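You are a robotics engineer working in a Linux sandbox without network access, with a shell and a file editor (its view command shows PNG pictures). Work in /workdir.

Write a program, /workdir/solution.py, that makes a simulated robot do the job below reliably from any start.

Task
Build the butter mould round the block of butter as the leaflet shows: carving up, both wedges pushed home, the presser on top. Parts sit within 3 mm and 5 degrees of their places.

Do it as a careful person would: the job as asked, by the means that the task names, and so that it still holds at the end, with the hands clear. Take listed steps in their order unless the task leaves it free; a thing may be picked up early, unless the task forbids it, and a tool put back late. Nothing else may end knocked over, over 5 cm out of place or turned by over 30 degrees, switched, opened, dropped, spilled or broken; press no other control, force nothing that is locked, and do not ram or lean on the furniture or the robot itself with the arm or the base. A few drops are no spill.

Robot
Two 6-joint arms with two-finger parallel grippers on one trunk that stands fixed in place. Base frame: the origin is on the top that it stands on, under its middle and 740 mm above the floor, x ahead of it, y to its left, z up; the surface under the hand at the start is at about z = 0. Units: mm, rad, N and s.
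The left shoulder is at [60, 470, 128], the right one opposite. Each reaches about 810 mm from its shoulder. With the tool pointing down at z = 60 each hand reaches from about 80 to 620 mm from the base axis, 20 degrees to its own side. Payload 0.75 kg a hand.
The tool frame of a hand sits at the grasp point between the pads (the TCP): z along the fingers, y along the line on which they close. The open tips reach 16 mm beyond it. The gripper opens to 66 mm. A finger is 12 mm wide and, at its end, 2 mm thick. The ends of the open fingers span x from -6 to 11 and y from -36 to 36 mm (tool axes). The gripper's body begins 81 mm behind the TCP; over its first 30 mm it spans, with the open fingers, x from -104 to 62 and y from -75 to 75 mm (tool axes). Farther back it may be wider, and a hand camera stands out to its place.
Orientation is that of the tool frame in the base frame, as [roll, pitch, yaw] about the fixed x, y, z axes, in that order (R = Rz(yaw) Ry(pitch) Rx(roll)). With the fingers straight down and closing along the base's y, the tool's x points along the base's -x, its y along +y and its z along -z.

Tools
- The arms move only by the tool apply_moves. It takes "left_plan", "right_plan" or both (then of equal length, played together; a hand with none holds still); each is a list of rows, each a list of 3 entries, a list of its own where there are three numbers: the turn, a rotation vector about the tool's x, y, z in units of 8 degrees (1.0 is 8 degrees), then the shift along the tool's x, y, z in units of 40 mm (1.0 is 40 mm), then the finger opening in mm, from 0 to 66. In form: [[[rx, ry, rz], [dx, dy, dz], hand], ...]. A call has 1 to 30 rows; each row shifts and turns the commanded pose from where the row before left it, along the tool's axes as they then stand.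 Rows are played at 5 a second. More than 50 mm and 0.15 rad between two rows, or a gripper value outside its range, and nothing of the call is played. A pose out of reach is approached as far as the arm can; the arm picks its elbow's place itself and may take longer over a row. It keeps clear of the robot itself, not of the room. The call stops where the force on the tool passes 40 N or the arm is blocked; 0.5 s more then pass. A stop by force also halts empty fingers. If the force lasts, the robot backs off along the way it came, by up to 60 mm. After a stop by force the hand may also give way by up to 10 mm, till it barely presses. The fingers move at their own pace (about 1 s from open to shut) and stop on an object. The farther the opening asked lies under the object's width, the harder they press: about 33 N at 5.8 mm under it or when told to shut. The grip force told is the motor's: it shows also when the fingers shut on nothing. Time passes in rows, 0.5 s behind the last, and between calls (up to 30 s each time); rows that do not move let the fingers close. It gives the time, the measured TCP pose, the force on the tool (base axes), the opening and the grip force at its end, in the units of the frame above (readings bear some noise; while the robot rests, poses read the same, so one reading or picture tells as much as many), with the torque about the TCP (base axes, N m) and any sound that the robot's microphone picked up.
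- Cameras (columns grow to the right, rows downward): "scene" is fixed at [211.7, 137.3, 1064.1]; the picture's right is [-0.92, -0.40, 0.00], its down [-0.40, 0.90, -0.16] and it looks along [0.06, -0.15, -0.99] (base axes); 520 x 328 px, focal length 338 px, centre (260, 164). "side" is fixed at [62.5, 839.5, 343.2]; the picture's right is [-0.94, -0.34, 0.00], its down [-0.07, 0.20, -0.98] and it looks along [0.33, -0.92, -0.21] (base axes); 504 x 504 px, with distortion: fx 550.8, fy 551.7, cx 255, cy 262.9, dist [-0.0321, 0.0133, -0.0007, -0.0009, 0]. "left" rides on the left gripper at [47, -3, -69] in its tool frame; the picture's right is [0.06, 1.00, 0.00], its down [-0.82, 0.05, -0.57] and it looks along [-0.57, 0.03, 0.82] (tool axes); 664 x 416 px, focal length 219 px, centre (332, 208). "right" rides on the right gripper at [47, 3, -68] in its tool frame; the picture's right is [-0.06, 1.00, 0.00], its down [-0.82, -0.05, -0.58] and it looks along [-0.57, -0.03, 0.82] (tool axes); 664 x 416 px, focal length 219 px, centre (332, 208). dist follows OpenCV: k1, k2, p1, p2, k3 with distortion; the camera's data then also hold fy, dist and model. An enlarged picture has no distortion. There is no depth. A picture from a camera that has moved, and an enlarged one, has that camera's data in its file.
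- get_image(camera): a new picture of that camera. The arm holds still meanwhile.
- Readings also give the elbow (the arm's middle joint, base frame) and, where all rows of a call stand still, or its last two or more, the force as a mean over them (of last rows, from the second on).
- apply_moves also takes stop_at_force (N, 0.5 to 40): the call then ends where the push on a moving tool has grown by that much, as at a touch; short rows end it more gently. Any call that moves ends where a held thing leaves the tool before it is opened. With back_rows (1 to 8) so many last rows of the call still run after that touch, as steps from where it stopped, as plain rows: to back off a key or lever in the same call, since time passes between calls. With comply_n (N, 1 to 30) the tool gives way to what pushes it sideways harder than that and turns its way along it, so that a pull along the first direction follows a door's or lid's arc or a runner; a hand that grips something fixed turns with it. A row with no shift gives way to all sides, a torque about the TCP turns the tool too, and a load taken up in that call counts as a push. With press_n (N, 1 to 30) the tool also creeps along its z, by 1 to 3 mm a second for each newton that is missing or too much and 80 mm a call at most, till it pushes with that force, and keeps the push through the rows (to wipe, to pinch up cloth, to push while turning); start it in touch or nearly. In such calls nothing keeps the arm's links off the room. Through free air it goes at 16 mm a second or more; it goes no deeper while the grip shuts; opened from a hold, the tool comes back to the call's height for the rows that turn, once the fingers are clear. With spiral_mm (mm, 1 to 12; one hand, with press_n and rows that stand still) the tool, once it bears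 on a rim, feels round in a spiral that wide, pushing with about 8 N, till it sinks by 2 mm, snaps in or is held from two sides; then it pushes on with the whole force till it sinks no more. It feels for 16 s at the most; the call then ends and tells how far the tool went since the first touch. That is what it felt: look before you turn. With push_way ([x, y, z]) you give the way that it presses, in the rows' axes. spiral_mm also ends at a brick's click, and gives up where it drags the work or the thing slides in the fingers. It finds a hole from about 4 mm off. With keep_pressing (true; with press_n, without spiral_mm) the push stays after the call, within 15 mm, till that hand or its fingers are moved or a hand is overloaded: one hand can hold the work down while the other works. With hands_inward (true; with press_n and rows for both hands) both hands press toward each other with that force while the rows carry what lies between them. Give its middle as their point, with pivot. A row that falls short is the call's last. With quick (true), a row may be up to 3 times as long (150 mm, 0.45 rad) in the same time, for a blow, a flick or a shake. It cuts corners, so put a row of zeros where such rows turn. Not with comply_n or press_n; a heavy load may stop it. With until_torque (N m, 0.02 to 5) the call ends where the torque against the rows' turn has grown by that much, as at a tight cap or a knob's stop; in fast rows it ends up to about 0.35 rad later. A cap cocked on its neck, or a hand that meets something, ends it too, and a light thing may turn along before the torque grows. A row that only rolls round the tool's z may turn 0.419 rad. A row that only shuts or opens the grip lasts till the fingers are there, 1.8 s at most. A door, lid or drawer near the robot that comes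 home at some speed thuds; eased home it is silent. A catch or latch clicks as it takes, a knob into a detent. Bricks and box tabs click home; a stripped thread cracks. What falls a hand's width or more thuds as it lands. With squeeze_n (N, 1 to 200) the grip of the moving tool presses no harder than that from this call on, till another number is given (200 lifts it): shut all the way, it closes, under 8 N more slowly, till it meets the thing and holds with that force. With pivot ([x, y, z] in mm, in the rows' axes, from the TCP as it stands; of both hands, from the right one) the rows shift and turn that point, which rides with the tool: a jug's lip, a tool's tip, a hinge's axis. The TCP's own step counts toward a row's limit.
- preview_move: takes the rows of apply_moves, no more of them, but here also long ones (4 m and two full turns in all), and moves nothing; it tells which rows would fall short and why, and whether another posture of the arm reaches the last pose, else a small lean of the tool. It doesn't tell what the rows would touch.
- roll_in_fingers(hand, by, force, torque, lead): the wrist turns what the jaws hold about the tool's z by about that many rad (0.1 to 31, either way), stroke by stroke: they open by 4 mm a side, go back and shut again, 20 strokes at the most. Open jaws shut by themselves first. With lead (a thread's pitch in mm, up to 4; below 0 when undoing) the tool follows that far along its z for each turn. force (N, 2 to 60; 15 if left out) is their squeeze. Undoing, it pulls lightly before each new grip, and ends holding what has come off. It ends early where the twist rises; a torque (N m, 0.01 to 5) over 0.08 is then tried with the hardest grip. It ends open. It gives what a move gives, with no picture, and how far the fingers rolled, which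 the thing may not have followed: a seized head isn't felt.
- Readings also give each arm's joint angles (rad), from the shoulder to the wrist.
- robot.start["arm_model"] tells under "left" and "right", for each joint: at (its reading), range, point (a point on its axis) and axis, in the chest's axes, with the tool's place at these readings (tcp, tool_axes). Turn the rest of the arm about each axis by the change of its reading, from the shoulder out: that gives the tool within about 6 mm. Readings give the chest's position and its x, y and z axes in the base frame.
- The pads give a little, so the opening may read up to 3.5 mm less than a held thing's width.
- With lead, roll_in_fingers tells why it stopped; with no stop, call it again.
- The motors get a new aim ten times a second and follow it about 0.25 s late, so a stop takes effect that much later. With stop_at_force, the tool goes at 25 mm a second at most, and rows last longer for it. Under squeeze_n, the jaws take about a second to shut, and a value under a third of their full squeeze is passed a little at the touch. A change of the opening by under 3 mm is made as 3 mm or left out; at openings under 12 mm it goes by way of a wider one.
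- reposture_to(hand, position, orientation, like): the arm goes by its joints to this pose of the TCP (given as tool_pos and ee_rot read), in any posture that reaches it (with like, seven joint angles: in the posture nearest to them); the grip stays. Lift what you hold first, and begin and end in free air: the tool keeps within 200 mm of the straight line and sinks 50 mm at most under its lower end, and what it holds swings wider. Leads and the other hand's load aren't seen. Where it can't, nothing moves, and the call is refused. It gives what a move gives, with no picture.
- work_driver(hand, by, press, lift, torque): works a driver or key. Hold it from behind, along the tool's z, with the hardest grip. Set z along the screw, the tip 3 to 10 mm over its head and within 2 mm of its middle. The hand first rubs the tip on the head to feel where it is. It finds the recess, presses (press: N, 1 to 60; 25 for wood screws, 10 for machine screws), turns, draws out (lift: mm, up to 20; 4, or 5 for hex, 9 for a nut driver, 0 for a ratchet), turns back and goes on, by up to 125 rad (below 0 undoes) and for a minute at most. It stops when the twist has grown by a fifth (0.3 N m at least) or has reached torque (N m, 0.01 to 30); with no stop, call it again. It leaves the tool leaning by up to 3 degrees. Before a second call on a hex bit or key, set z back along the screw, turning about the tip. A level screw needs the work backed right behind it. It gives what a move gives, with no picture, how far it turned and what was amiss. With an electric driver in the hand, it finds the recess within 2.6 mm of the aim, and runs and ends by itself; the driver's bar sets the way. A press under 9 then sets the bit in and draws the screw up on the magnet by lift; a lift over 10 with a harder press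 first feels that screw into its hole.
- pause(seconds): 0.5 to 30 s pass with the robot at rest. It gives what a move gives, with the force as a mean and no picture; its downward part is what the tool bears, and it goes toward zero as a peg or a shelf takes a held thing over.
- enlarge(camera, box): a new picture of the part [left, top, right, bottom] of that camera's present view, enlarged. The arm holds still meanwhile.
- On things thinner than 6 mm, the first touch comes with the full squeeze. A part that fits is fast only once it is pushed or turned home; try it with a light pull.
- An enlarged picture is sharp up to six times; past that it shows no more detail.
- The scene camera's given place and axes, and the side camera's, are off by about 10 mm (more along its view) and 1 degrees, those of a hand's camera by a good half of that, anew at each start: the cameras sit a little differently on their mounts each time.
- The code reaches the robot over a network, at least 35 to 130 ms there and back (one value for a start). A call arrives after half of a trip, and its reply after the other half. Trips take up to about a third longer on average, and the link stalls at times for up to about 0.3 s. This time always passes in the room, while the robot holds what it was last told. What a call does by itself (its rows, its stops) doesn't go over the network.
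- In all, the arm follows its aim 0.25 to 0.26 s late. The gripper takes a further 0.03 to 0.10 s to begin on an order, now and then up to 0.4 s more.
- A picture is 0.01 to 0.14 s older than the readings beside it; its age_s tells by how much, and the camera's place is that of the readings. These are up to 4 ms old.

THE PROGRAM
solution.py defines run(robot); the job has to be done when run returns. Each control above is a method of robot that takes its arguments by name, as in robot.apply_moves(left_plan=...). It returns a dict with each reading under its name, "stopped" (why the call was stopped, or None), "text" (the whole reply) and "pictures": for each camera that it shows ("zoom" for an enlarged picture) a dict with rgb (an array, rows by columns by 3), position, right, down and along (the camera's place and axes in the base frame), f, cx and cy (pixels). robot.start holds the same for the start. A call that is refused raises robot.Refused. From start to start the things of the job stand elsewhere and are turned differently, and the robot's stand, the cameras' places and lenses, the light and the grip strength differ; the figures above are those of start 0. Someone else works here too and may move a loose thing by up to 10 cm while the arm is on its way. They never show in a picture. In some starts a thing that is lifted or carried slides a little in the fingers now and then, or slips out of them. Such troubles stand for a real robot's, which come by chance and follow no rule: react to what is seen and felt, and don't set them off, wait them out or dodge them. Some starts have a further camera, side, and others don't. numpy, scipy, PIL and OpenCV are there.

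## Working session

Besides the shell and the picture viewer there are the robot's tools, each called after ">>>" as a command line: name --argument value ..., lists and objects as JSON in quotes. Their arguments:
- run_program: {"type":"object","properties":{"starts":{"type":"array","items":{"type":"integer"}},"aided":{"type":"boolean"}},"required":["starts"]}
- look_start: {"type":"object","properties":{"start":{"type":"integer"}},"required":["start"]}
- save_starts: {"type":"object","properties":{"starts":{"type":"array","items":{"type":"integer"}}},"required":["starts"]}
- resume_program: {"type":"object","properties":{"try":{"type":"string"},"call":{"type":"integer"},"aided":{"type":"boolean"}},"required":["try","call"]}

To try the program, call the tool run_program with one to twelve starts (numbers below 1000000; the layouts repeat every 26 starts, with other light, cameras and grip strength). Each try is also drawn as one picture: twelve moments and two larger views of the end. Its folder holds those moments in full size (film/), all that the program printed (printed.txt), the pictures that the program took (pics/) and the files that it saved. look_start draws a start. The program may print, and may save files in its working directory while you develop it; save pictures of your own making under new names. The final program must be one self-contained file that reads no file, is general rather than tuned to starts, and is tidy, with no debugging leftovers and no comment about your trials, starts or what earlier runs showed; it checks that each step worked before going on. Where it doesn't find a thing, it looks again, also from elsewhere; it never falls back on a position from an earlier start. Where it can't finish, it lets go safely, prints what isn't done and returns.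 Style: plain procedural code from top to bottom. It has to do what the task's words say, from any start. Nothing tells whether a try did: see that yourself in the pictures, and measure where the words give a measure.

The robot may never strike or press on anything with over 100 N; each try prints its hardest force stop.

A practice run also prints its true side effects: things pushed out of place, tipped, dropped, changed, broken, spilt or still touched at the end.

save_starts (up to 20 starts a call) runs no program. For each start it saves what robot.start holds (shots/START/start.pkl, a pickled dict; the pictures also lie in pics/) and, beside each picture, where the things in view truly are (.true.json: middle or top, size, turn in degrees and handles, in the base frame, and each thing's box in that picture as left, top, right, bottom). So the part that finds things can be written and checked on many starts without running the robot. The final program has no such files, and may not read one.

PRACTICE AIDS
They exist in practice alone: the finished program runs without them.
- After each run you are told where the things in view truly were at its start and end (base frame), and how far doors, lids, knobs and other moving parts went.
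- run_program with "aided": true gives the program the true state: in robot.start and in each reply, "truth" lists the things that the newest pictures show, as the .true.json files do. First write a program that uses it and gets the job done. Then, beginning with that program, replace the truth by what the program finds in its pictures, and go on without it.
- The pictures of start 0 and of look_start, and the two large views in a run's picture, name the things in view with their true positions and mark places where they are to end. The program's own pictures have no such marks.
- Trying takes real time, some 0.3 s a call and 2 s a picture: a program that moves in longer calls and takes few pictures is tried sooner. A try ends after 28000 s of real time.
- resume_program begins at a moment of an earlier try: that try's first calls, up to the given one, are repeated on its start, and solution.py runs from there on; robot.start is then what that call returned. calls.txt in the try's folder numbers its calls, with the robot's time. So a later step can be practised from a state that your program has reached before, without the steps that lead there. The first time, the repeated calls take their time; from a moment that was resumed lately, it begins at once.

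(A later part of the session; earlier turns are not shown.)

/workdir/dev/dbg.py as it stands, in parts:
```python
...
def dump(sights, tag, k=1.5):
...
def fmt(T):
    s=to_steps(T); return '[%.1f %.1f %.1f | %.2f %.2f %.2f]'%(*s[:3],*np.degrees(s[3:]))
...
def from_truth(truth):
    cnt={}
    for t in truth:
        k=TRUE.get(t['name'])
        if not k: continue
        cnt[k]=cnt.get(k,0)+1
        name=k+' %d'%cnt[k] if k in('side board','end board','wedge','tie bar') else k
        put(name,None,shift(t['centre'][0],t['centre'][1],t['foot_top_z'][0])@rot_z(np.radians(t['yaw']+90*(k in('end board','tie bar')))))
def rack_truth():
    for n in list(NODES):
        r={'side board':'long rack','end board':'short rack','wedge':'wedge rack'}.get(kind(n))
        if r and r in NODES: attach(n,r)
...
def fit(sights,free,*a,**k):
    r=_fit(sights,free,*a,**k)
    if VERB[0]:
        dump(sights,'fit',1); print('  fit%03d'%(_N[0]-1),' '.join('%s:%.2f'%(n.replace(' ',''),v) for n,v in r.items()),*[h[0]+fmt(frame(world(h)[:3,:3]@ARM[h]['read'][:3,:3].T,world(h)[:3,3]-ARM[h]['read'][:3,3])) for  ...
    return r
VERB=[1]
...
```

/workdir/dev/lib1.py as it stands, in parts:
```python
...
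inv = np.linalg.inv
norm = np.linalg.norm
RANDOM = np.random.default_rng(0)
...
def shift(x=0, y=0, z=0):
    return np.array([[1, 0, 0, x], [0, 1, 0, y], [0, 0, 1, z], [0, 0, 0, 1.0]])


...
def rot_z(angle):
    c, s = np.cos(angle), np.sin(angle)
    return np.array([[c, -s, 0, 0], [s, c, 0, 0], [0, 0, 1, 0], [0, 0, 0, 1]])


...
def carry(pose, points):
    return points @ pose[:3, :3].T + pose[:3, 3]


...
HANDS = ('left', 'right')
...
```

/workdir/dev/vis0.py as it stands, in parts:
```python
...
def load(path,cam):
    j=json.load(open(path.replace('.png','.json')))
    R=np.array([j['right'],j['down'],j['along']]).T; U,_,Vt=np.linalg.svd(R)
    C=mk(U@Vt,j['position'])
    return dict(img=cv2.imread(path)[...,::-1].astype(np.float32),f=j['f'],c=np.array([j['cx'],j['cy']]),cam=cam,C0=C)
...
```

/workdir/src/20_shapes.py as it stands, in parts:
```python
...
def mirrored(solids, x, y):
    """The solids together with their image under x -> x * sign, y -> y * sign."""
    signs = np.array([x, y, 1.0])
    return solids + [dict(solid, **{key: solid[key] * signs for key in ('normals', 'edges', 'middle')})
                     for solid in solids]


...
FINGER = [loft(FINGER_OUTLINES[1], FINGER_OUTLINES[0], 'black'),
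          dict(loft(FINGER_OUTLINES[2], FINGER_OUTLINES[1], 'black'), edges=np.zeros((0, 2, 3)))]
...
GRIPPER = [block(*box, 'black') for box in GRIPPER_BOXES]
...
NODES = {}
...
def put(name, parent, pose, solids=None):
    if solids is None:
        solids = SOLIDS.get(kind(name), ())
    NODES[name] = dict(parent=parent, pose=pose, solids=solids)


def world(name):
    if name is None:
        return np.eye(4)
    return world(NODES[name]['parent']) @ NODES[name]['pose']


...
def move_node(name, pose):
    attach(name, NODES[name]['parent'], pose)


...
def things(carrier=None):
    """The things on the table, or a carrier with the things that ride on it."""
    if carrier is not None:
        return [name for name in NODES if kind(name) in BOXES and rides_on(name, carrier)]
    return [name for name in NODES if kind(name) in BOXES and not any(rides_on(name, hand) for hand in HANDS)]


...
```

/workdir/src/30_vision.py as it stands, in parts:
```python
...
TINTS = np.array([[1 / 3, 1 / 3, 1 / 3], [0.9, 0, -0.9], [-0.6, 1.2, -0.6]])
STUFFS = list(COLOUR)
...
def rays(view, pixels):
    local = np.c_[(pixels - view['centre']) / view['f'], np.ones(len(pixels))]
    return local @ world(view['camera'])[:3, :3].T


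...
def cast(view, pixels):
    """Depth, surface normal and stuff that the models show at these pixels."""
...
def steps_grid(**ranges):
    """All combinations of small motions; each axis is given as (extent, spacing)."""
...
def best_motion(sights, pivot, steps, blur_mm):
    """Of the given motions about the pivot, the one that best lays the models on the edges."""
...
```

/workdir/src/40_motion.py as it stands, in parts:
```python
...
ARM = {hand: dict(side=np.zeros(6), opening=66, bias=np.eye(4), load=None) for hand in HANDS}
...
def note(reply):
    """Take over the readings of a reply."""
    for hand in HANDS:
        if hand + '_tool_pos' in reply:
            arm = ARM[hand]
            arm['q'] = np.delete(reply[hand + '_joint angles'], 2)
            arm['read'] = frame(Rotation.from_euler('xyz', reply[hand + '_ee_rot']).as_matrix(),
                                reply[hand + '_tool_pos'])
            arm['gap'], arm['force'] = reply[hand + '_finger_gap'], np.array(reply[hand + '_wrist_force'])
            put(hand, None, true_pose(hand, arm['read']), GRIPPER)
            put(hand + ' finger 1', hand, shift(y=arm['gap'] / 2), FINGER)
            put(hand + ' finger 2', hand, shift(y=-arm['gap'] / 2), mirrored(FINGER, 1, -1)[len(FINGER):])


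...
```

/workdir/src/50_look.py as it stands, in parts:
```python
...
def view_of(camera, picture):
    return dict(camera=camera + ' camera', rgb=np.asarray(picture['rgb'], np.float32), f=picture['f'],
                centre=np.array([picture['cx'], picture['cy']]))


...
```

>>> run_program --starts '[0,27,2,29,4,31,6,33,8,35,11,38]' --aided true

```text
start 0: the program ran to its end; ended at 36 s after 32 calls; force stops 0; side effects: none; picture: runs/015_start0/film.png
truly, at the start (base frame, mm): butter mould bed middle [389.0, -16.0, 32.0], turned -59.0 degrees; carved wheat plate middle [198.0, 61.0, 8.0], turned -96.0 degrees; block of cold butter middle [175.0, 280.0, 28.0], turned -65.0 degrees; grooved side board middle [407.0, 301.0, 61.0], turned -89.0 degrees; grooved side board middle [459.0, 302.0, 61.0], turned -89.0 degrees; end board middle [432.0, -210.0, 48.0], turned -5.0 degrees; end board middle [484.0, -214.0, 48.0], turned -5.0 degrees; wedge middle [285.0, -218.0, 57.0], turned -55.0 degrees; tie bar middle [201.0, -389.0, 8.0], turned 84.0 degrees; wedge middle [320.0, -269.0, 57.0], turned -55.0 degrees; tie bar middle [123.0, -236.0, 8.0], turned 18.0 degrees; presser middle [225.0, -98.0, 30.0], turned 84.0 degrees; wedge block middle [303.0, -243.0, 18.0], turned -55.0 degrees; short drying block middle [458.0, -212.0, 12.0], turned -95.0 degrees; butter slab middle [208.0, 283.0, 3.0], turned -91.0 degrees; long drying block middle [433.0, 302.0, 12.0], turned -89.0 degrees
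truly, at the end (base frame, mm): butter mould bed middle [389.0, -16.0, 32.0], turned -59.0 degrees; carved wheat plate middle [198.0, 61.0, 8.0], turned -96.0 degrees; block of cold butter middle [175.0, 280.0, 28.0], turned -65.0 degrees; grooved side board middle [407.0, 301.0, 61.0], turned -89.0 degrees; grooved side board middle [459.0, 302.0, 61.0], turned -89.0 degrees; end board middle [432.0, -210.0, 48.0], turned -5.0 degrees; end board middle [484.0, -214.0, 48.0], turned -5.0 degrees; wedge middle [285.0, -218.0, 57.0], turned -55.0 degrees; tie bar middle [201.0, -389.0, 8.0], turned 84.0 degrees; wedge middle [320.0, -269.0, 57.0], turned -55.0 degrees; tie bar middle [123.0, -236.0, 8.0], turned 18.0 degrees; presser middle [225.0, -98.0, 30.0], turned 84.0 degrees

start 27: the program ran to its end; ended at 40 s after 32 calls; force stops 0; side effects: none; picture: runs/015_start27/film.png
truly, at the start (base frame, mm): butter mould bed middle [364.0, 99.0, 32.0], turned 127.0 degrees; carved wheat plate middle [205.0, 294.0, 8.0], turned -8.0 degrees; block of cold butter middle [216.0, 529.0, 28.0], turned -80.0 degrees; grooved side board middle [384.0, 419.0, 61.0], turned -110.0 degrees; grooved side board middle [433.0, 401.0, 61.0], turned -110.0 degrees; end board middle [333.0, -139.0, 48.0], turned 5.0 degrees; end board middle [385.0, -135.0, 48.0], turned 5.0 degrees; wedge middle [476.0, -253.0, 57.0], turned -100.0 degrees; tie bar middle [212.0, -306.0, 8.0], turned 33.0 degrees; wedge middle [465.0, -314.0, 57.0], turned -100.0 degrees; tie bar middle [136.0, -64.0, 8.0], turned 154.0 degrees; presser middle [128.0, 171.0, 30.0], turned -101.0 degrees; short drying block middle [359.0, -137.0, 12.0], turned -85.0 degrees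; wedge block middle [470.0, -284.0, 18.0], turned -100.0 degrees; leaflet middle [610.0, 28.0, 133.0], turned -87.0 degrees; long drying block middle [409.0, 410.0, 12.0], turned -110.0 degrees
truly, at the end (base frame, mm): butter mould bed middle [364.0, 99.0, 32.0], turned 127.0 degrees; carved wheat plate middle [205.0, 294.0, 8.0], turned -8.0 degrees; block of cold butter middle [216.0, 529.0, 28.0], turned -80.0 degrees; grooved side board middle [384.0, 419.0, 61.0], turned -110.0 degrees; grooved side board middle [433.0, 401.0, 61.0], turned -110.0 degrees; end board middle [333.0, -139.0, 48.0], turned 5.0 degrees; end board middle [385.0, -135.0, 48.0], turned 5.0 degrees; wedge middle [476.0, -253.0, 57.0], turned -100.0 degrees; tie bar middle [212.0, -306.0, 8.0], turned 33.0 degrees; wedge middle [465.0, -314.0, 57.0], turned -100.0 degrees; tie bar middle [136.0, -64.0, 8.0], turned 154.0 degrees; presser middle [128.0, 171.0, 30.0], turned -101.0 degrees; butter slab middle [217.0, 459.0, 3.0], turned -92.0 degrees; long drying block middle [409.0, 410.0, 12.0], turned -110.0 degrees

start 2: the program ran to its end; ended at 36 s after 32 calls; force stops 0; side effects: none; picture: runs/015_start2/film.png
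truly, at the start (base frame, mm): butter mould bed middle [316.0, -48.0, 32.0], turned -88.0 degrees; carved wheat plate middle [126.0, 22.0, 8.0], turned -72.0 degrees; block of cold butter middle [249.0, 391.0, 28.0], turned 46.0 degrees; grooved side board middle [380.0, 233.0, 61.0], turned -93.0 degrees; grooved side board middle [432.0, 231.0, 61.0], turned -93.0 degrees; end board middle [325.0, -252.0, 48.0], turned -9.0 degrees; end board middle [377.0, -260.0, 48.0], turned -9.0 degrees; wedge middle [363.0, -420.0, 57.0], turned -106.0 degrees; tie bar middle [456.0, -358.0, 8.0], turned -28.0 degrees; wedge middle [346.0, -480.0, 57.0], turned -106.0 degrees; tie bar middle [182.0, -379.0, 8.0], turned -178.0 degrees; presser middle [171.0, -216.0, 30.0], turned -95.0 degrees; wedge block middle [354.0, -450.0, 18.0], turned -106.0 degrees; short drying block middle [351.0, -256.0, 12.0], turned -99.0 degrees; leaflet middle [579.0, -34.0, 133.0], turned -92.0 degrees; long drying block middle [406.0, 232.0, 12.0], turned -93.0 degrees
truly, at the end (base frame, mm): butter mould bed middle [316.0, -48.0, 32.0], turned -88.0 degrees; carved wheat plate middle [126.0, 22.0, 8.0], turned -72.0 degrees; block of cold butter middle [249.0, 391.0, 28.0], turned 46.0 degrees; grooved side board middle [380.0, 233.0, 61.0], turned -93.0 degrees; grooved side board middle [432.0, 231.0, 61.0], turned -93.0 degrees; end board middle [325.0, -252.0, 48.0], turned -9.0 degrees; end board middle [377.0, -260.0, 48.0], turned -9.0 degrees; wedge middle [363.0, -420.0, 57.0], turned -106.0 degrees; tie bar middle [456.0, -358.0, 8.0], turned -28.0 degrees; wedge middle [346.0, -480.0, 57.0], turned -106.0 degrees; tie bar middle [182.0, -379.0, 8.0], turned -178.0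 degrees; presser middle [171.0, -216.0, 30.0], turned -95.0 degrees; wedge block middle [354.0, -450.0, 18.0], turned -106.0 degrees; butter slab middle [268.0, 354.0, 3.0], turned -82.0 degrees

start 29: the program ran to its end; ended at 37 s after 32 calls; force stops 0; side effects: none; picture: runs/015_start29/film.png
truly, at the start (base frame, mm): butter mould bed middle [394.0, -76.0, 32.0], turned 172.0 degrees; carved wheat plate middle [143.0, -14.0, 8.0], turned 118.0 degrees; block of cold butter middle [182.0, 284.0, 28.0], turned -130.0 degrees; grooved side board middle [416.0, 227.0, 61.0], turned -63.0 degrees; grooved side board middle [463.0, 251.0, 61.0], turned -63.0 degrees; end board middle [328.0, -229.0, 48.0], turned -18.0 degrees; end board middle [378.0, -245.0, 48.0], turned -18.0 degrees; wedge middle [479.0, -391.0, 57.0], turned -105.0 degrees; tie bar middle [192.0, -206.0, 8.0], turned 150.0 degrees; wedge middle [463.0, -451.0, 57.0], turned -105.0 degrees; tie bar middle [189.0, -341.0, 8.0], turned -83.0 degrees; presser middle [336.0, -455.0, 30.0], turned 168.0 degrees; wedge block middle [471.0, -421.0, 18.0], turned -105.0 degrees; short drying block middle [353.0, -237.0, 12.0], turned -108.0 degrees; long drying block middle [440.0, 239.0, 12.0], turned -63.0 degrees; butter slab middle [211.0, 287.0, 3.0], turned -108.0 degrees
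truly, at the end (base frame, mm): butter mould bed middle [394.0, -76.0, 32.0], turned 172.0 degrees; carved wheat plate middle [143.0, -14.0, 8.0], turned 118.0 degrees; block of cold butter middle [182.0, 284.0, 28.0], turned -130.0 degrees; grooved side board middle [416.0, 227.0, 61.0], turned -63.0 degrees; grooved side board middle [463.0, 251.0, 61.0], turned -63.0 degrees; end board middle [328.0, -229.0, 48.0], turned -18.0 degrees; end board middle [378.0, -245.0, 48.0], turned -18.0 degrees; wedge middle [479.0, -391.0, 57.0], turned -105.0 degrees; tie bar middle [192.0, -206.0, 8.0], turned 150.0 degrees; wedge middle [463.0, -451.0, 57.0], turned -105.0 degrees; tie bar middle [189.0, -341.0, 8.0], turned -83.0 degrees; presser middle [336.0, -455.0, 30.0], turned 168.0 degrees; wedge block middle [471.0, -421.0, 18.0], turned -105.0 degrees

start 4: the program ran to its end; ended at 37 s after 32 calls; force stops 0; side effects: none; picture: runs/015_start4/film.png
truly, at the start (base frame, mm): butter mould bed middle [220.0, -32.0, 32.0], turned -172.0 degrees; carved wheat plate middle [224.0, 122.0, 8.0], turned 175.0 degrees; block of cold butter middle [252.0, 345.0, 28.0], turned -174.0 degrees; grooved side board middle [389.0, 290.0, 61.0], turned -101.0 degrees; grooved side board middle [440.0, 280.0, 61.0], turned -101.0 degrees; end board middle [284.0, -243.0, 48.0], turned 3.0 degrees; end board middle [336.0, -240.0, 48.0], turned 3.0 degrees; wedge middle [443.0, -267.0, 57.0], turned -62.0 degrees; tie bar middle [348.0, -400.0, 8.0], turned 172.0 degrees; wedge middle [472.0, -322.0, 57.0], turned -62.0 degrees; tie bar middle [226.0, -372.0, 8.0], turned 57.0 degrees; presser middle [446.0, -91.0, 30.0], turned 40.0 degrees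; short drying block middle [310.0, -241.0, 12.0], turned -87.0 degrees; long drying block middle [415.0, 285.0, 12.0], turned -101.0 degrees; wedge block middle [458.0, -295.0, 18.0], turned -62.0 degrees; butter slab middle [283.0, 326.0, 3.0], turned -84.0 degrees
truly, at the end (base frame, mm): butter mould bed middle [220.0, -32.0, 32.0], turned -172.0 degrees; carved wheat plate middle [224.0, 122.0, 8.0], turned 175.0 degrees; block of cold butter middle [252.0, 345.0, 28.0], turned -174.0 degrees; grooved side board middle [389.0, 290.0, 61.0], turned -101.0 degrees; grooved side board middle [440.0, 280.0, 61.0], turned -101.0 degrees; end board middle [284.0, -243.0, 48.0], turned 3.0 degrees; end board middle [336.0, -240.0, 48.0], turned 3.0 degrees; wedge middle [443.0, -267.0, 57.0], turned -62.0 degrees; tie bar middle [348.0, -400.0, 8.0], turned 172.0 degrees; wedge middle [472.0, -322.0, 57.0], turned -62.0 degrees; tie bar middle [226.0, -372.0, 8.0], turned 57.0 degrees; presser middle [446.0, -91.0, 30.0], turned 40.0 degrees; butter slab middle [283.0, 326.0, 3.0], turned -84.0 degrees

start 31: the program ran to its end; ended at 37 s after 32 calls; force stops 0; side effects: none; picture: runs/015_start31/film.png
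truly, at the start (base frame, mm): butter mould bed middle [257.0, 56.0, 32.0], turned -78.0 degrees; carved wheat plate middle [240.0, 285.0, 8.0], turned 49.0 degrees; block of cold butter middle [226.0, 490.0, 28.0], turned -132.0 degrees; grooved side board middle [409.0, 255.0, 61.0], turned -79.0 degrees; grooved side board middle [460.0, 264.0, 61.0], turned -79.0 degrees; end board middle [378.0, -137.0, 48.0], turned 10.0 degrees; end board middle [429.0, -128.0, 48.0], turned 10.0 degrees; wedge middle [401.0, -235.0, 57.0], turned -88.0 degrees; tie bar middle [573.0, -169.0, 8.0], turned -88.0 degrees; wedge middle [403.0, -297.0, 57.0], turned -88.0 degrees; tie bar middle [149.0, -132.0, 8.0], turned -17.0 degrees; presser middle [283.0, -308.0, 30.0], turned 97.0 degrees; long drying block middle [434.0, 259.0, 12.0], turned -79.0 degrees; wedge block middle [402.0, -266.0, 18.0], turned -88.0 degrees; leaflet middle [615.0, 161.0, 133.0], turned -90.0 degrees; short drying block middle [403.0, -132.0, 12.0], turned -80.0 degrees
truly, at the end (base frame, mm): butter mould bed middle [257.0, 56.0, 32.0], turned -78.0 degrees; carved wheat plate middle [240.0, 285.0, 8.0], turned 49.0 degrees; block of cold butter middle [226.0, 490.0, 28.0], turned -132.0 degrees; grooved side board middle [409.0, 255.0, 61.0], turned -79.0 degrees; grooved side board middle [460.0, 264.0, 61.0], turned -79.0 degrees; end board middle [378.0, -137.0, 48.0], turned 10.0 degrees; end board middle [429.0, -128.0, 48.0], turned 10.0 degrees; wedge middle [401.0, -235.0, 57.0], turned -88.0 degrees; tie bar middle [573.0, -169.0, 8.0], turned -88.0 degrees; wedge middle [403.0, -297.0, 57.0], turned -88.0 degrees; tie bar middle [149.0, -132.0, 8.0], turned -17.0 degrees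; presser middle [283.0, -308.0, 30.0], turned 97.0 degrees; butter slab middle [271.0, 470.0, 3.0], turned -100.0 degrees

start 6: the program ran to its end; ended at 40 s after 32 calls; force stops 0; side effects: none; picture: runs/015_start6/film.png
truly, at the start (base frame, mm): butter mould bed middle [169.0, -33.0, 32.0], turned -99.0 degrees; carved wheat plate middle [247.0, 159.0, 8.0], turned -91.0 degrees; block of cold butter middle [238.0, 418.0, 26.0], turned -165.0 degrees; grooved side board middle [443.0, 289.0, 61.0], turned -85.0 degrees; grooved side board middle [494.0, 293.0, 61.0], turned -85.0 degrees; end board middle [354.0, -181.0, 48.0], turned 22.0 degrees; end board middle [402.0, -161.0, 48.0], turned 22.0 degrees; wedge middle [365.0, -327.0, 57.0], turned -102.0 degrees; tie bar middle [429.0, -491.0, 8.0], turned 48.0 degrees; wedge middle [352.0, -387.0, 57.0], turned -102.0 degrees; tie bar middle [324.0, -502.0, 8.0], turned 39.0 degrees; presser middle [229.0, -271.0, 30.0], turned 66.0 degrees; short drying block middle [378.0, -171.0, 12.0], turned -68.0 degrees; wedge block middle [358.0, -357.0, 18.0], turned -102.0 degrees; long drying block middle [469.0, 291.0, 12.0], turned -85.0 degrees; leaflet middle [651.0, -36.0, 133.0], turned -89.0 degrees
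truly, at the end (base frame, mm): butter mould bed middle [169.0, -33.0, 32.0], turned -99.0 degrees; carved wheat plate middle [247.0, 159.0, 8.0], turned -91.0 degrees; block of cold butter middle [238.0, 418.0, 26.0], turned -165.0 degrees; grooved side board middle [443.0, 289.0, 61.0], turned -85.0 degrees; grooved side board middle [494.0, 293.0, 61.0], turned -85.0 degrees; end board middle [354.0, -181.0, 48.0], turned 22.0 degrees; end board middle [402.0, -161.0, 48.0], turned 22.0 degrees; wedge middle [365.0, -327.0, 57.0], turned -102.0 degrees; tie bar middle [429.0, -491.0, 8.0], turned 48.0 degrees; wedge middle [352.0, -387.0, 57.0], turned -102.0 degrees; tie bar middle [324.0, -502.0, 8.0], turned 39.0 degrees; presser middle [229.0, -271.0, 30.0], turned 66.0 degrees; wedge block middle [358.0, -357.0, 18.0], turned -102.0 degrees; butter slab middle [312.0, 377.0, 3.0], turned -93.0 degrees

start 33: the program ran to its end; ended at 40 s after 32 calls; force stops 0; side effects: none; picture: runs/015_start33/film.png
truly, at the start (base frame, mm): butter mould bed middle [365.0, -117.0, 32.0], turned 142.0 degrees; carved wheat plate middle [135.0, 73.0, 8.0], turned 28.0 degrees; block of cold butter middle [187.0, 318.0, 28.0], turned 58.0 degrees; grooved side board middle [376.0, 234.0, 61.0], turned -107.0 degrees; grooved side board middle [426.0, 219.0, 61.0], turned -107.0 degrees; end board middle [426.0, -329.0, 48.0], turned 15.0 degrees; end board middle [476.0, -316.0, 48.0], turned 15.0 degrees; wedge middle [420.0, -436.0, 57.0], turned -75.0 degrees; tie bar middle [185.0, -267.0, 8.0], turned 140.0 degrees; wedge middle [436.0, -496.0, 57.0], turned -75.0 degrees; tie bar middle [494.0, -595.0, 8.0], turned 108.0 degrees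; presser middle [216.0, -537.0, 30.0], turned 47.0 degrees; long drying block middle [401.0, 226.0, 12.0], turned -107.0 degrees; butter slab middle [232.0, 302.0, 3.0], turned -113.0 degrees; leaflet middle [640.0, -26.0, 133.0], turned -95.0 degrees; short drying block middle [451.0, -322.0, 12.0], turned -75.0 degrees
truly, at the end (base frame, mm): butter mould bed middle [365.0, -117.0, 32.0], turned 142.0 degrees; carved wheat plate middle [135.0, 73.0, 8.0], turned 28.0 degrees; block of cold butter middle [187.0, 318.0, 28.0], turned 58.0 degrees; grooved side board middle [376.0, 234.0, 61.0], turned -107.0 degrees; grooved side board middle [426.0, 219.0, 61.0], turned -107.0 degrees; end board middle [426.0, -329.0, 48.0], turned 15.0 degrees; end board middle [476.0, -316.0, 48.0], turned 15.0 degrees; wedge middle [420.0, -436.0, 57.0], turned -75.0 degrees; tie bar middle [185.0, -267.0, 8.0], turned 140.0 degrees; wedge middle [436.0, -496.0, 57.0], turned -75.0 degrees; tie bar middle [494.0, -595.0, 8.0], turned 108.0 degrees; presser middle [216.0, -537.0, 30.0], turned 47.0 degrees; wedge block middle [428.0, -466.0, 18.0], turned -75.0 degrees; short drying block middle [451.0, -322.0, 12.0], turned -75.0 degrees

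start 8: the program ran to its end; ended at 37 s after 32 calls; force stops 0; side effects: none; picture: runs/015_start8/film.png
truly, at the start (base frame, mm): butter mould bed middle [352.0, 12.0, 32.0], turned 90.0 degrees; carved wheat plate middle [280.0, 217.0, 8.0], turned -79.0 degrees; block of cold butter middle [297.0, 485.0, 28.0], turned -42.0 degrees; grooved side board middle [389.0, 265.0, 61.0], turned -79.0 degrees; grooved side board middle [440.0, 275.0, 61.0], turned -79.0 degrees; end board middle [351.0, -170.0, 48.0], turned -3.0 degrees; end board middle [403.0, -172.0, 48.0], turned -3.0 degrees; wedge middle [348.0, -342.0, 57.0], turned -123.0 degrees; tie bar middle [199.0, 72.0, 8.0], turned -25.0 degrees; wedge middle [315.0, -394.0, 57.0], turned -123.0 degrees; tie bar middle [464.0, -241.0, 8.0], turned -17.0 degrees; presser middle [117.0, -103.0, 30.0], turned 30.0 degrees; short drying block middle [377.0, -171.0, 12.0], turned -93.0 degrees; wedge block middle [332.0, -368.0, 18.0], turned -123.0 degrees; long drying block middle [414.0, 270.0, 12.0], turned -79.0 degrees; leaflet middle [647.0, -84.0, 133.0], turned -88.0 degrees
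truly, at the end (base frame, mm): butter mould bed middle [352.0, 12.0, 32.0], turned 90.0 degrees; carved wheat plate middle [280.0, 217.0, 8.0], turned -79.0 degrees; block of cold butter middle [297.0, 485.0, 28.0], turned -42.0 degrees; grooved side board middle [389.0, 265.0, 61.0], turned -79.0 degrees; grooved side board middle [440.0, 275.0, 61.0], turned -79.0 degrees; end board middle [351.0, -170.0, 48.0], turned -3.0 degrees; end board middle [403.0, -172.0, 48.0], turned -3.0 degrees; wedge middle [348.0, -342.0, 57.0], turned -123.0 degrees; tie bar middle [199.0, 72.0, 8.0], turned -25.0 degrees; wedge middle [315.0, -394.0, 57.0], turned -123.0 degrees; tie bar middle [464.0, -241.0, 8.0], turned -17.0 degrees; presser middle [117.0, -103.0, 30.0], turned 30.0 degrees; butter slab middle [262.0, 451.0, 3.0], turned -118.0 degrees; wedge block middle [332.0, -368.0, 18.0], turned -123.0 degrees

start 35: the program ran to its end; ended at 36 s after 32 calls; force stops 0; side effects: none; picture: runs/015_start35/film.png
truly, at the start (base frame, mm): butter mould bed middle [387.0, -50.0, 32.0], turned -1.0 degrees; carved wheat plate middle [150.0, 98.0, 8.0], turned -144.0 degrees; block of cold butter middle [208.0, 402.0, 26.0], turned 101.0 degrees; grooved side board middle [415.0, 191.0, 61.0], turned -98.0 degrees; grooved side board middle [466.0, 184.0, 61.0], turned -98.0 degrees; end board middle [497.0, -188.0, 48.0], turned -26.0 degrees; end board middle [544.0, -210.0, 48.0], turned -26.0 degrees; wedge middle [436.0, -326.0, 57.0], turned -91.0 degrees; tie bar middle [102.0, -298.0, 8.0], turned 88.0 degrees; wedge middle [435.0, -388.0, 57.0], turned -91.0 degrees; tie bar middle [258.0, -204.0, 8.0], turned 154.0 degrees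; presser middle [348.0, -205.0, 30.0], turned -78.0 degrees; wedge block middle [436.0, -357.0, 18.0], turned -91.0 degrees; long drying block middle [440.0, 188.0, 12.0], turned -98.0 degrees; leaflet middle [616.0, 107.0, 133.0], turned -91.0 degrees; butter slab middle [167.0, 309.0, 3.0], turned -96.0 degrees
truly, at the end (base frame, mm): butter mould bed middle [387.0, -50.0, 32.0], turned -1.0 degrees; carved wheat plate middle [150.0, 98.0, 8.0], turned -144.0 degrees; block of cold butter middle [208.0, 402.0, 26.0], turned 101.0 degrees; grooved side board middle [415.0, 191.0, 61.0], turned -98.0 degrees; grooved side board middle [466.0, 184.0, 61.0], turned -98.0 degrees; end board middle [497.0, -188.0, 48.0], turned -26.0 degrees; end board middle [544.0, -210.0, 48.0], turned -26.0 degrees; wedge middle [436.0, -326.0, 57.0], turned -91.0 degrees; tie bar middle [102.0, -298.0, 8.0], turned 88.0 degrees; wedge middle [435.0, -388.0, 57.0], turned -91.0 degrees; tie bar middle [258.0, -204.0, 8.0], turned 154.0 degrees; presser middle [348.0, -205.0, 30.0], turned -78.0 degrees; wedge block middle [436.0, -357.0, 18.0], turned -91.0 degrees

start 11: the program ran to its end; ended at 33 s after 32 calls; force stops 0; side effects: none; picture: runs/015_start11/film.png
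truly, at the start (base frame, mm): butter mould bed middle [294.0, 84.0, 32.0], turned 56.0 degrees; carved wheat plate middle [281.0, 315.0, 8.0], turned -147.0 degrees; block of cold butter middle [231.0, 438.0, 28.0], turned 175.0 degrees; grooved side board middle [397.0, 393.0, 61.0], turned -95.0 degrees; grooved side board middle [449.0, 388.0, 61.0], turned -95.0 degrees; end board middle [327.0, -107.0, 48.0], turned -28.0 degrees; end board middle [373.0, -132.0, 48.0], turned -28.0 degrees; wedge middle [303.0, -286.0, 57.0], turned -73.0 degrees; tie bar middle [200.0, -412.0, 8.0], turned 154.0 degrees; wedge middle [322.0, -345.0, 57.0], turned -73.0 degrees; tie bar middle [395.0, -325.0, 8.0], turned 11.0 degrees; presser middle [113.0, -233.0, 30.0], turned 118.0 degrees; wedge block middle [313.0, -315.0, 18.0], turned -73.0 degrees; short drying block middle [350.0, -120.0, 12.0], turned -118.0 degrees; leaflet middle [632.0, 44.0, 133.0], turned -99.0 degrees; long drying block middle [423.0, 390.0, 12.0], turned -95.0 degrees
truly, at the end (base frame, mm): butter mould bed middle [294.0, 84.0, 32.0], turned 56.0 degrees; carved wheat plate middle [281.0, 315.0, 8.0], turned -147.0 degrees; block of cold butter middle [231.0, 438.0, 28.0], turned 175.0 degrees; grooved side board middle [397.0, 393.0, 61.0], turned -95.0 degrees; grooved side board middle [449.0, 388.0, 61.0], turned -95.0 degrees; end board middle [327.0, -107.0, 48.0], turned -28.0 degrees; end board middle [373.0, -132.0, 48.0], turned -28.0 degrees; wedge middle [303.0, -286.0, 57.0], turned -73.0 degrees; tie bar middle [200.0, -412.0, 8.0], turned 154.0 degrees; wedge middle [322.0, -345.0, 57.0], turned -73.0 degrees; tie bar middle [395.0, -325.0, 8.0], turned 11.0 degrees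; presser middle [113.0, -233.0, 30.0], turned 118.0 degrees; butter slab middle [261.0, 478.0, 3.0], turned -63.0 degrees; long drying block middle [423.0, 390.0, 12.0], turned -95.0 degrees; wedge block middle [313.0, -315.0, 18.0], turned -73.0 degrees

start 38: the program ran to its end; ended at 40 s after 32 calls; force stops 0; side effects: none; picture: runs/015_start38/film.png
truly, at the start (base frame, mm): butter mould bed middle [392.0, 65.0, 32.0], turned 158.0 degrees; carved wheat plate middle [163.0, 267.0, 8.0], turned -145.0 degrees; block of cold butter middle [251.0, 543.0, 27.0], turned 106.0 degrees; grooved side board middle [428.0, 356.0, 61.0], turned -89.0 degrees; grooved side board middle [480.0, 357.0, 61.0], turned -89.0 degrees; end board middle [425.0, -125.0, 48.0], turned -7.0 degrees; end board middle [476.0, -131.0, 48.0], turned -7.0 degrees; wedge middle [484.0, -250.0, 57.0], turned -56.0 degrees; tie bar middle [183.0, 5.0, 8.0], turned -159.0 degrees; wedge middle [519.0, -302.0, 57.0], turned -56.0 degrees; tie bar middle [104.0, -233.0, 8.0], turned -19.0 degrees; presser middle [290.0, -136.0, 30.0], turned -150.0 degrees; short drying block middle [451.0, -128.0, 12.0], turned -97.0 degrees; wedge block middle [501.0, -276.0, 18.0], turned -56.0 degrees; long drying block middle [454.0, 357.0, 12.0], turned -89.0 degrees; leaflet middle [653.0, 86.0, 133.0], turned -92.0 degrees
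truly, at the end (base frame, mm): butter mould bed middle [392.0, 65.0, 32.0], turned 158.0 degrees; carved wheat plate middle [163.0, 267.0, 8.0], turned -145.0 degrees; block of cold butter middle [251.0, 543.0, 27.0], turned 106.0 degrees; grooved side board middle [428.0, 356.0, 61.0], turned -89.0 degrees; grooved side board middle [480.0, 357.0, 61.0], turned -89.0 degrees; end board middle [425.0, -125.0, 48.0], turned -7.0 degrees; end board middle [476.0, -131.0, 48.0], turned -7.0 degrees; wedge middle [484.0, -250.0, 57.0], turned -56.0 degrees; tie bar middle [183.0, 5.0, 8.0], turned -159.0 degrees; wedge middle [519.0, -302.0, 57.0], turned -56.0 degrees; tie bar middle [104.0, -233.0, 8.0], turned -19.0 degrees; presser middle [290.0, -136.0, 30.0], turned -150.0 degrees; butter slab middle [291.0, 453.0, 3.0], turned -87.0 degrees; long drying block middle [454.0, 357.0, 12.0], turned -89.0 degrees
```

```bash
cd /workdir; cat > dev/off.py <<'E'
# offline helpers: exec the current modules
import glob,pickle,sys,time
exec(open('/workdir/dev/_all.py').read())
def load_survey(s):
    d=pickle.load(open(glob.glob(f'/workdir/runs/015_start{s}/survey.pkl')[0],'rb')); return d
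def mosaic(cam,whole,tiles,n):
    v=view_of(cam,whole)
    if not tiles: return v
    v=dict(v,f=v['f']*n,centre=v['centre']*n,rgb=cv2.resize(v['rgb'],None,fx=n,fy=n))
    for t in tiles:
        t=view_of(cam,t); s=v['f']/t['f']; o=v['centre']-0.5-s*(t['centre']-0.5)
        cv2.warpAffine(t['rgb'],np.array([[s,0,o[0]],[0,s,o[1]]]),v['rgb'].shape[1::-1],v['rgb'],borderMode=cv2.BORDER_TRANSPARENT)
    return v
def restore(shot):
    NODES.clear()
    for h in HANDS: ARM[h].update(shot['ARM'][h])
    for n,(p,T) in shot['poses'].items():
        put(n,p,T,GRIPPER if n in HANDS else FINGER if n.endswith('finger 1') else mirrored(FINGER,1,-1)[len(FINGER):] if n.endswith('finger 2') else None)
E
cat > mkall.sh <<'E'
#!/bin/bash
cd /workdir; cat src/*.py dev/dbg.py > dev/_all.py
E
chmod +x mkall.sh; ./mkall.sh; python3 - <<'E'
exec(open('dev/off.py').read())
d=load_survey(31)
print([(s['cam'],len(s['tiles'])) for s in d['shots']],[ (t['f'],t['cx'],t['cy'],t['rgb'].shape) for t in d['shots'][0]['tiles'][:4]])
s=d['shots'][0]; a=mosaic('scene',s['whole'],s['tiles'],3)['rgb']
ims=[np.asarray(s['whole']['rgb']) for s in d['shots'][1:]]
b=np.vstack([np.hstack(ims[:2]),np.hstack(ims[2:])]); b=cv2.resize(b,(1560,int(b.shape[0]*1560/b.shape[1])))
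cv2.imwrite('m.png',cv2.resize(np.vstack([a.astype(np.uint8),b])[...,::-1],None,fx=.8,fy=.8,interpolation=cv2.INTER_AREA))
E
```

```text
[('scene', 9), ('left', 0), ('left', 4), ('right', 0), ('right', 4)] [(1280.5, 775.3, 489.0, (328, 520, 3)), (1280.5, 775.3, 164.0, (328, 520, 3)), (1280.5, 775.3, -161.0, (328, 520, 3)), (1280.5, 260.0, 489.0, (328, 520, 3))]
```

View /workdir/m.png

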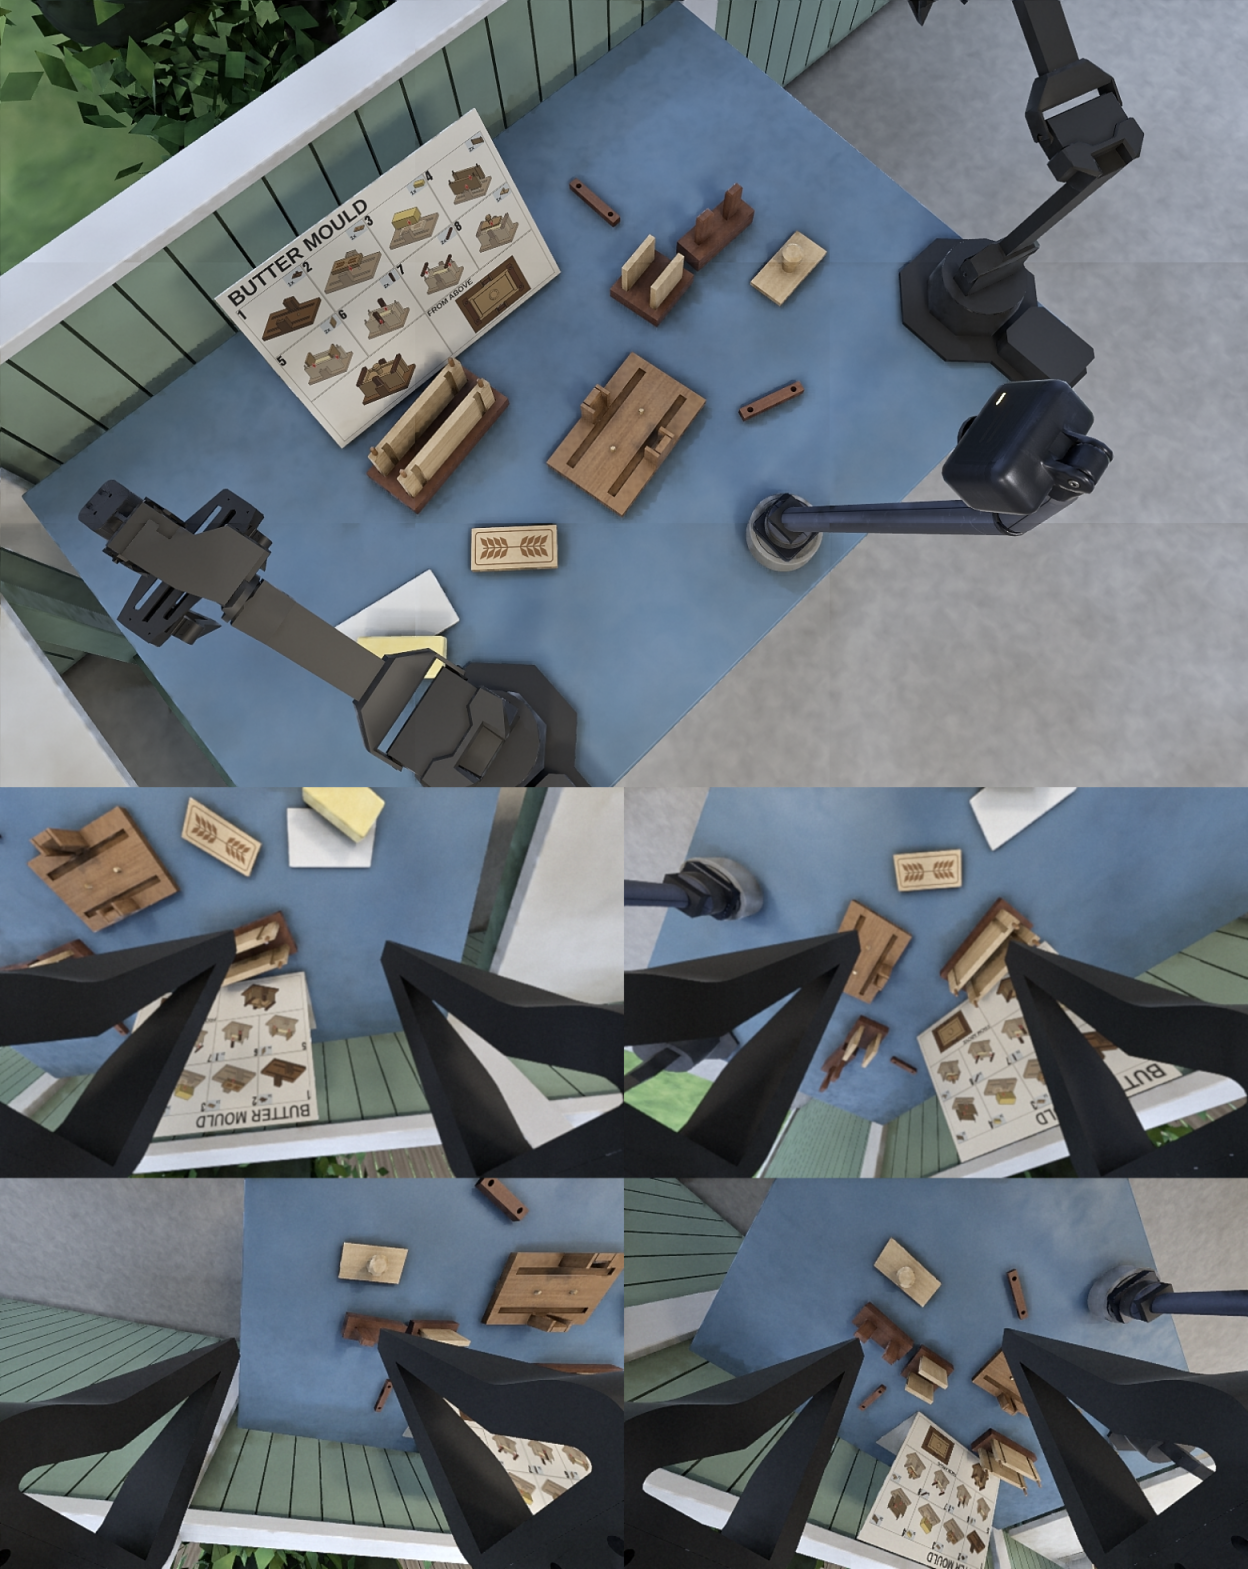

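```bash
cd /workdir; cat >> dev/off.py <<'E'
STARTS=[0,27,2,29,4,31,6,33,8,35,11,38]
def uniq(truth):
    out=[]
    for t in truth:
        if not any(u['name']==t['name'] and norm(np.array(u['centre'])-t['centre'])<8 for u in out): out.append(t)
    return out
E
cat > dev/s1.py <<'E'
exec(open('dev/off.py').read())
VERB[0]=0
stats={}; cal={}
for s in STARTS:
    d=load_survey(s); truth=uniq(d['truth'])
    for k,sh in enumerate(d['shots']):
        if not sh['tiles']: continue
        restore(sh); from_truth(truth); rack_truth()
        cam=sh['cam']; v=mosaic(cam,sh['whole'],sh['tiles'],3 if cam=='scene' else 2)
        names=things(); node='scene camera' if cam=='scene' else cam
        T0=world(node)
        for e in (45,10):
            move_node(node,inv(best_motion([(v,names)],shift(300,0,0),steps_grid(x=(e,e/8),y=(e,e/8),rz=(e/1000,e/3000)),e/10+0.5))@world(node))
        r=fit([(v,names)],{node:(15,15,25,.03,.03,.03)},(12,8,6,4,2.5,1.5,1))
        cal[s,k]=world(node)
        H,W=v['rgb'].shape[:2]; px=np.mgrid[2:W:4,2:H:4].reshape(2,-1).T+0.5
        dep,nrm,st=cast(v,px); rgb=v['rgb'][px[:,1].astype(int),px[:,0].astype(int)]
        P=world(v['camera'])[:3,3]+rays(v,px)*dep[:,None]
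        t=np.log(rgb+6)@TINTS.T
        on=(P[:,0]>80)&(P[:,0]<500)&(abs(P[:,1])<450)&(st==0)
        ref=np.median(t[on],0)
        print(s,cam,fmt(world(node)@inv(T0)),'share %.2f'%np.mean(list(r.values())),'table',ref)
        for i,n in enumerate(STUFFS):
            m=(st==i) if i else on
            if m.sum()>20: stats.setdefault(n,[]).append((t[m]-ref)[RANDOM.permutation(m.sum())[:300]])
for n,v in stats.items():
    a=np.concatenate(v); print(n,np.percentile(a,50,0),'p10',np.percentile(a,10,0),'p90',np.percentile(a,90,0),'between',np.std([np.median(x,0) for x in v],0))
pickle.dump(cal,open('dev/cal.pkl','wb'))
E
python3 dev/s1.py
```

```text
0 scene [-11.5 28.3 2.1 | 0.76 0.48 -0.83] share 0.74 table [ 4.89 -0.24  0.01]
0 left [3.5 -3.8 -2.1 | -0.18 -0.63 -0.03] share 0.51 table [ 4.83 -0.29  0.01]
0 right [-19.7 -9.1 6.2 | 0.77 0.53 3.39] share 0.61 table [ 4.8  -0.24  0.02]
27 scene [-7.2 9.2 4.5 | 0.40 0.22 -0.09] share 0.75 table [ 4.81 -0.26  0.  ]
27 left [-19.5 11.6 9.4 | 0.23 2.25 -0.92] share 0.67 table [ 4.92 -0.27  0.01]
27 right [-3.9 1.9 7.9 | -0.14 1.74 -1.47] share 0.50 table [ 4.88 -0.29  0.  ]
2 scene [-26.5 -1.8 2.3 | -0.11 0.58 -0.44] share 0.79 table [ 4.72 -0.31  0.04]
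2 left [5.3 -22.8 10.4 | -1.55 0.59 2.44] share 0.55 table [ 4.83 -0.26  0.02]
2 right [-5.5 30.4 25.3 | 3.47 1.28 -1.26] share 0.68 table [ 4.88 -0.22  0.02]
29 scene [-0.5 14.3 8.8 | 1.18 0.59 0.67] share 0.86 table [ 4.91 -0.29  0.03]
29 left [19.1 -10.6 -4.4 | -0.10 -1.27 1.91] share 0.56 table [ 4.87 -0.25  0.01]
29 right [12.5 9.1 -5.7 | 0.77 -2.16 0.09] share 0.71 table [ 4.87 -0.25  0.01]
4 scene [1.6 -29.6 21.6 | -0.53 0.44 0.62] share 0.78 table [ 4.74 -0.22  0.01]
4 left [-16.1 -15.0 18.4 | -2.70 1.13 -0.99] share 0.64 table [ 4.78 -0.26  0.02]
4 right [-10.3 12.7 13.1 | 1.96 0.55 0.50] share 0.64 table [ 4.87 -0.29  0.03]
31 scene [0.4 -8.6 11.2 | -0.22 -0.44 -0.85] share 0.71 table [ 4.8  -0.36  0.01]
31 left [-5.4 20.5 -9.7 | 1.16 -0.61 -2.64] share 0.65 table [ 4.89 -0.33  0.01]
31 right [-27.6 -22.2 7.3 | 0.24 0.89 4.75] share 0.66 table [ 4.89 -0.33  0.01]
6 scene [-13.2 -3.6 -11.0 | -0.32 0.48 -0.10] share 0.72 table [ 4.77 -0.26 -0.  ]
6 left [-2.1 8.5 -4.6 | 0.21 -0.86 -2.05] share 0.56 table [ 4.86 -0.27  0.01]
6 right [19.0 -1.2 -19.5 | -0.30 -3.97 1.84] share 0.66 table [ 4.82 -0.27  0.01]
33 scene [-5.0 24.0 1.4 | 0.34 0.11 -0.49] share 0.74 table [ 4.96 -0.19  0.03]
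33 left [18.6 6.0 -10.7 | 2.41 0.28 3.55] share 0.44 table [ 4.86 -0.21  0.03]
33 right [3.6 -19.4 -12.7 | -1.76 -1.04 1.52] share 0.62 table [ 5.   -0.21  0.01]
8 scene [-22.1 -12.6 11.4 | -0.53 0.74 -0.53] share 0.76 table [ 4.8  -0.31  0.  ]
8 left [-17.3 -9.1 18.6 | -1.65 2.15 -0.33] share 0.72 table [ 4.77 -0.23 -0.  ]
8 right [-29.8 1.6 22.1 | 2.67 1.72 3.40] share 0.64 table [ 4.7  -0.33  0.01]
35 scene [-11.6 -21.8 6.6 | -0.36 0.39 -0.42] share 0.70 table [ 4.85 -0.31 -0.  ]
35 left [-32.9 26.3 11.9 | 1.43 3.67 -2.23] share 0.69 table [ 4.78 -0.3   0.  ]
35 right [1.3 -19.5 -10.1 | -2.12 0.13 0.61] share 0.65 table [ 4.86 -0.3  -0.01]
11 scene [-23.9 -1.0 24.0 | 0.12 0.93 0.96] share 0.75 table [ 4.86 -0.32  0.  ]
11 left [23.9 -18.3 -6.4 | -0.00 -1.13 3.70] share 0.52 table [ 4.86 -0.39  0.03]
11 right [-0.2 13.5 6.0 | 1.62 -0.38 0.12] share 0.59 table [ 4.87 -0.38  0.02]
38 scene [-7.6 -0.0 -1.8 | 0.64 -0.40 0.63] share 0.80 table [ 4.82 -0.27  0.01]
38 left [39.0 14.2 -32.0 | 2.87 -4.46 0.87] share 0.59 table [ 5.02 -0.25  0.02]
38 right [-20.7 3.3 14.8 | 2.17 0.86 2.73] share 0.60 table [ 4.85 -0.26  0.01]
table [-0.  0. -0.] p10 [-0.28 -0.04 -0.01] p90 [0.13 0.07 0.01] between [0.01 0.   0.  ]
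oak [-0.14  0.76  0.01] p10 [-0.81  0.67 -0.02] p90 [0.03 0.9  0.03] between [0.08 0.02 0.01]
beech [0.17 0.62 0.04] p10 [-0.36  0.53  0.02] p90 [0.4  0.77 0.06] between [0.08 0.04 0.  ]
walnut [-0.66  0.75 -0.09] p10 [-1.14  0.54 -0.13] p90 [-0.28  0.93 -0.04] between [0.1  0.04 0.01]
pin [-0.27  0.8   0.03] p10 [-0.54  0.54 -0.03] p90 [-0.01  0.95  0.06] between [0.08 0.07 0.01]
butter [0.48 0.61 0.13] p10 [0.18 0.5  0.09] p90 [0.55 0.66 0.15] between [0.17 0.05 0.02]
white [ 0.49  0.32 -0.01] p10 [ 0.17  0.28 -0.02] p90 [0.6  0.37 0.01] between [0.07 0.02 0.  ]
black [-1.    0.26 -0.01] p10 [-1.42  0.13 -0.05] p90 [0.03 0.38 0.03] between [0.2  0.04 0.01]
hole [-1.67  0.81 -0.13] p10 [-2.76  0.34 -0.25] p90 [-0.76  1.12 -0.05] between [0.16 0.09 0.02]
```

```bash
cd /workdir; cat > dev/s2.py <<'E'
exec(open('dev/off.py').read())
cal=pickle.load(open('dev/cal.pkl','rb'))
d=load_survey(31); sh=d['shots'][0]; restore(sh); move_node('scene camera',cal[31,0]); v=mosaic('scene',sh['whole'],sh['tiles'],3)
t=[t for t in d['truth'] if t['name']=='leaflet'][0]; L=shift(*t['centre'][:2],0)@rot_z(np.radians(t['yaw']))
eye=world('scene camera')[:3,3]
def at(px,z):
    r=rays(v,np.array([px])/0.8)[0]; return eye+r*(z-eye[2])/r[2]
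for px,z in (((343,447),0),((560,272),0),((214,295),265),((475,108),265)): print(carry(inv(L),at(px,z)))
print('table corners',at((22,496),0),at((678,3),0),at((620,780),0),at((960,235),0),at((230,785),0))
print('fence top (z=250,300,350)',[at((300,185),z) for z in (250,300,350)])
print('base plate',[at(p,10)-(60,-470,0) for p in ((899,264),(902,322),(950,363),(935,238))], 'pole foot',[at(p,20) for p in ((746,532),(785,571),(823,532))])
print(np.log(v['rgb'][400:410,560:570].mean((0,1))+6)@TINTS.T-np.log(v['rgb'][640:660,480:500].mean((0,1))+6)@TINTS.T)
px=np.array([[330,430],[550,275],[470,125],[235,305]])/0.8
m=np.zeros(v['rgb'].shape[:2],np.uint8); cv2.fillConvexPoly(m,px.astype(np.int32),1); tt=np.log(v['rgb'][m>0]+6)@TINTS.T-(4.8,-0.36,0.01)
print(np.percentile(tt,(10,30,50,70,90),0))
for s in STARTS:
    d=load_survey(s); t=[t for t in d['truth'] if t['name']=='leaflet']; print(s,t and (t[0]['centre'],t[0]['yaw'],t[0]['size']),end=';')
E
python3 dev/s2.py
```

```text
[-207.48  -91.46    0.  ]
[210.38 -93.64   0.  ]
[-206.89   60.78  265.  ]
[209.92  52.99 265.  ]
table corners [776.45 746.17   0.  ] [ 771.3  -544.97    0.  ] [-78.91 382.76   0.  ] [ 142.57 -549.49    0.  ] [258.43 753.07   0.  ]
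fence top (z=250,300,350) [array([742.09, 191.9 , 250.  ]), array([706.14, 200.25, 300.  ]), array([670.2 , 208.61, 350.  ])]
base plate [array([111.77,  34.42,  10.  ]), array([ 43.42, 104.95,  10.  ]), array([-49.33, 103.46,  10.  ]), array([103.9 , -40.51,  10.  ])] pole foot [array([36.76, 37.64, 20.  ]), array([-37.39,  37.46,  20.  ]), array([-35.69, -39.92,  20.  ])]
[0.37 0.41 0.  ]
[[-0.5   0.4  -0.  ]
 [ 0.05  0.41  0.  ]
 [ 0.37  0.43  0.  ]
 [ 0.42  0.51  0.01]
 [ 0.46  0.77  0.03]]
0 [];27 ([610.0, 28.0, 133.0], -87.0, [420.0, 193.0, 265.0]);2 ([579.0, -34.0, 133.0], -92.0, [420.0, 193.0, 265.0]);29 [];4 [];31 ([615.0, 161.0, 133.0], -90.0, [420.0, 193.0, 265.0]);6 ([651.0, -36.0, 133.0], -89.0, [420.0, 193.0, 265.0]);33 ([640.0, -26.0, 133.0], -95.0, [420.0, 193.0, 265.0]);8 ([647.0, -84.0, 133.0], -88.0, [420.0, 193.0, 265.0]);35 ([616.0, 107.0, 133.0], -91.0, [420.0, 193.0, 265.0]);11 ([632.0, 44.0, 133.0], -99.0, [420.0, 193.0, 265.0]);38 ([653.0, 86.0, 133.0], -92.0, [420.0, 193.0, 265.0]);
```

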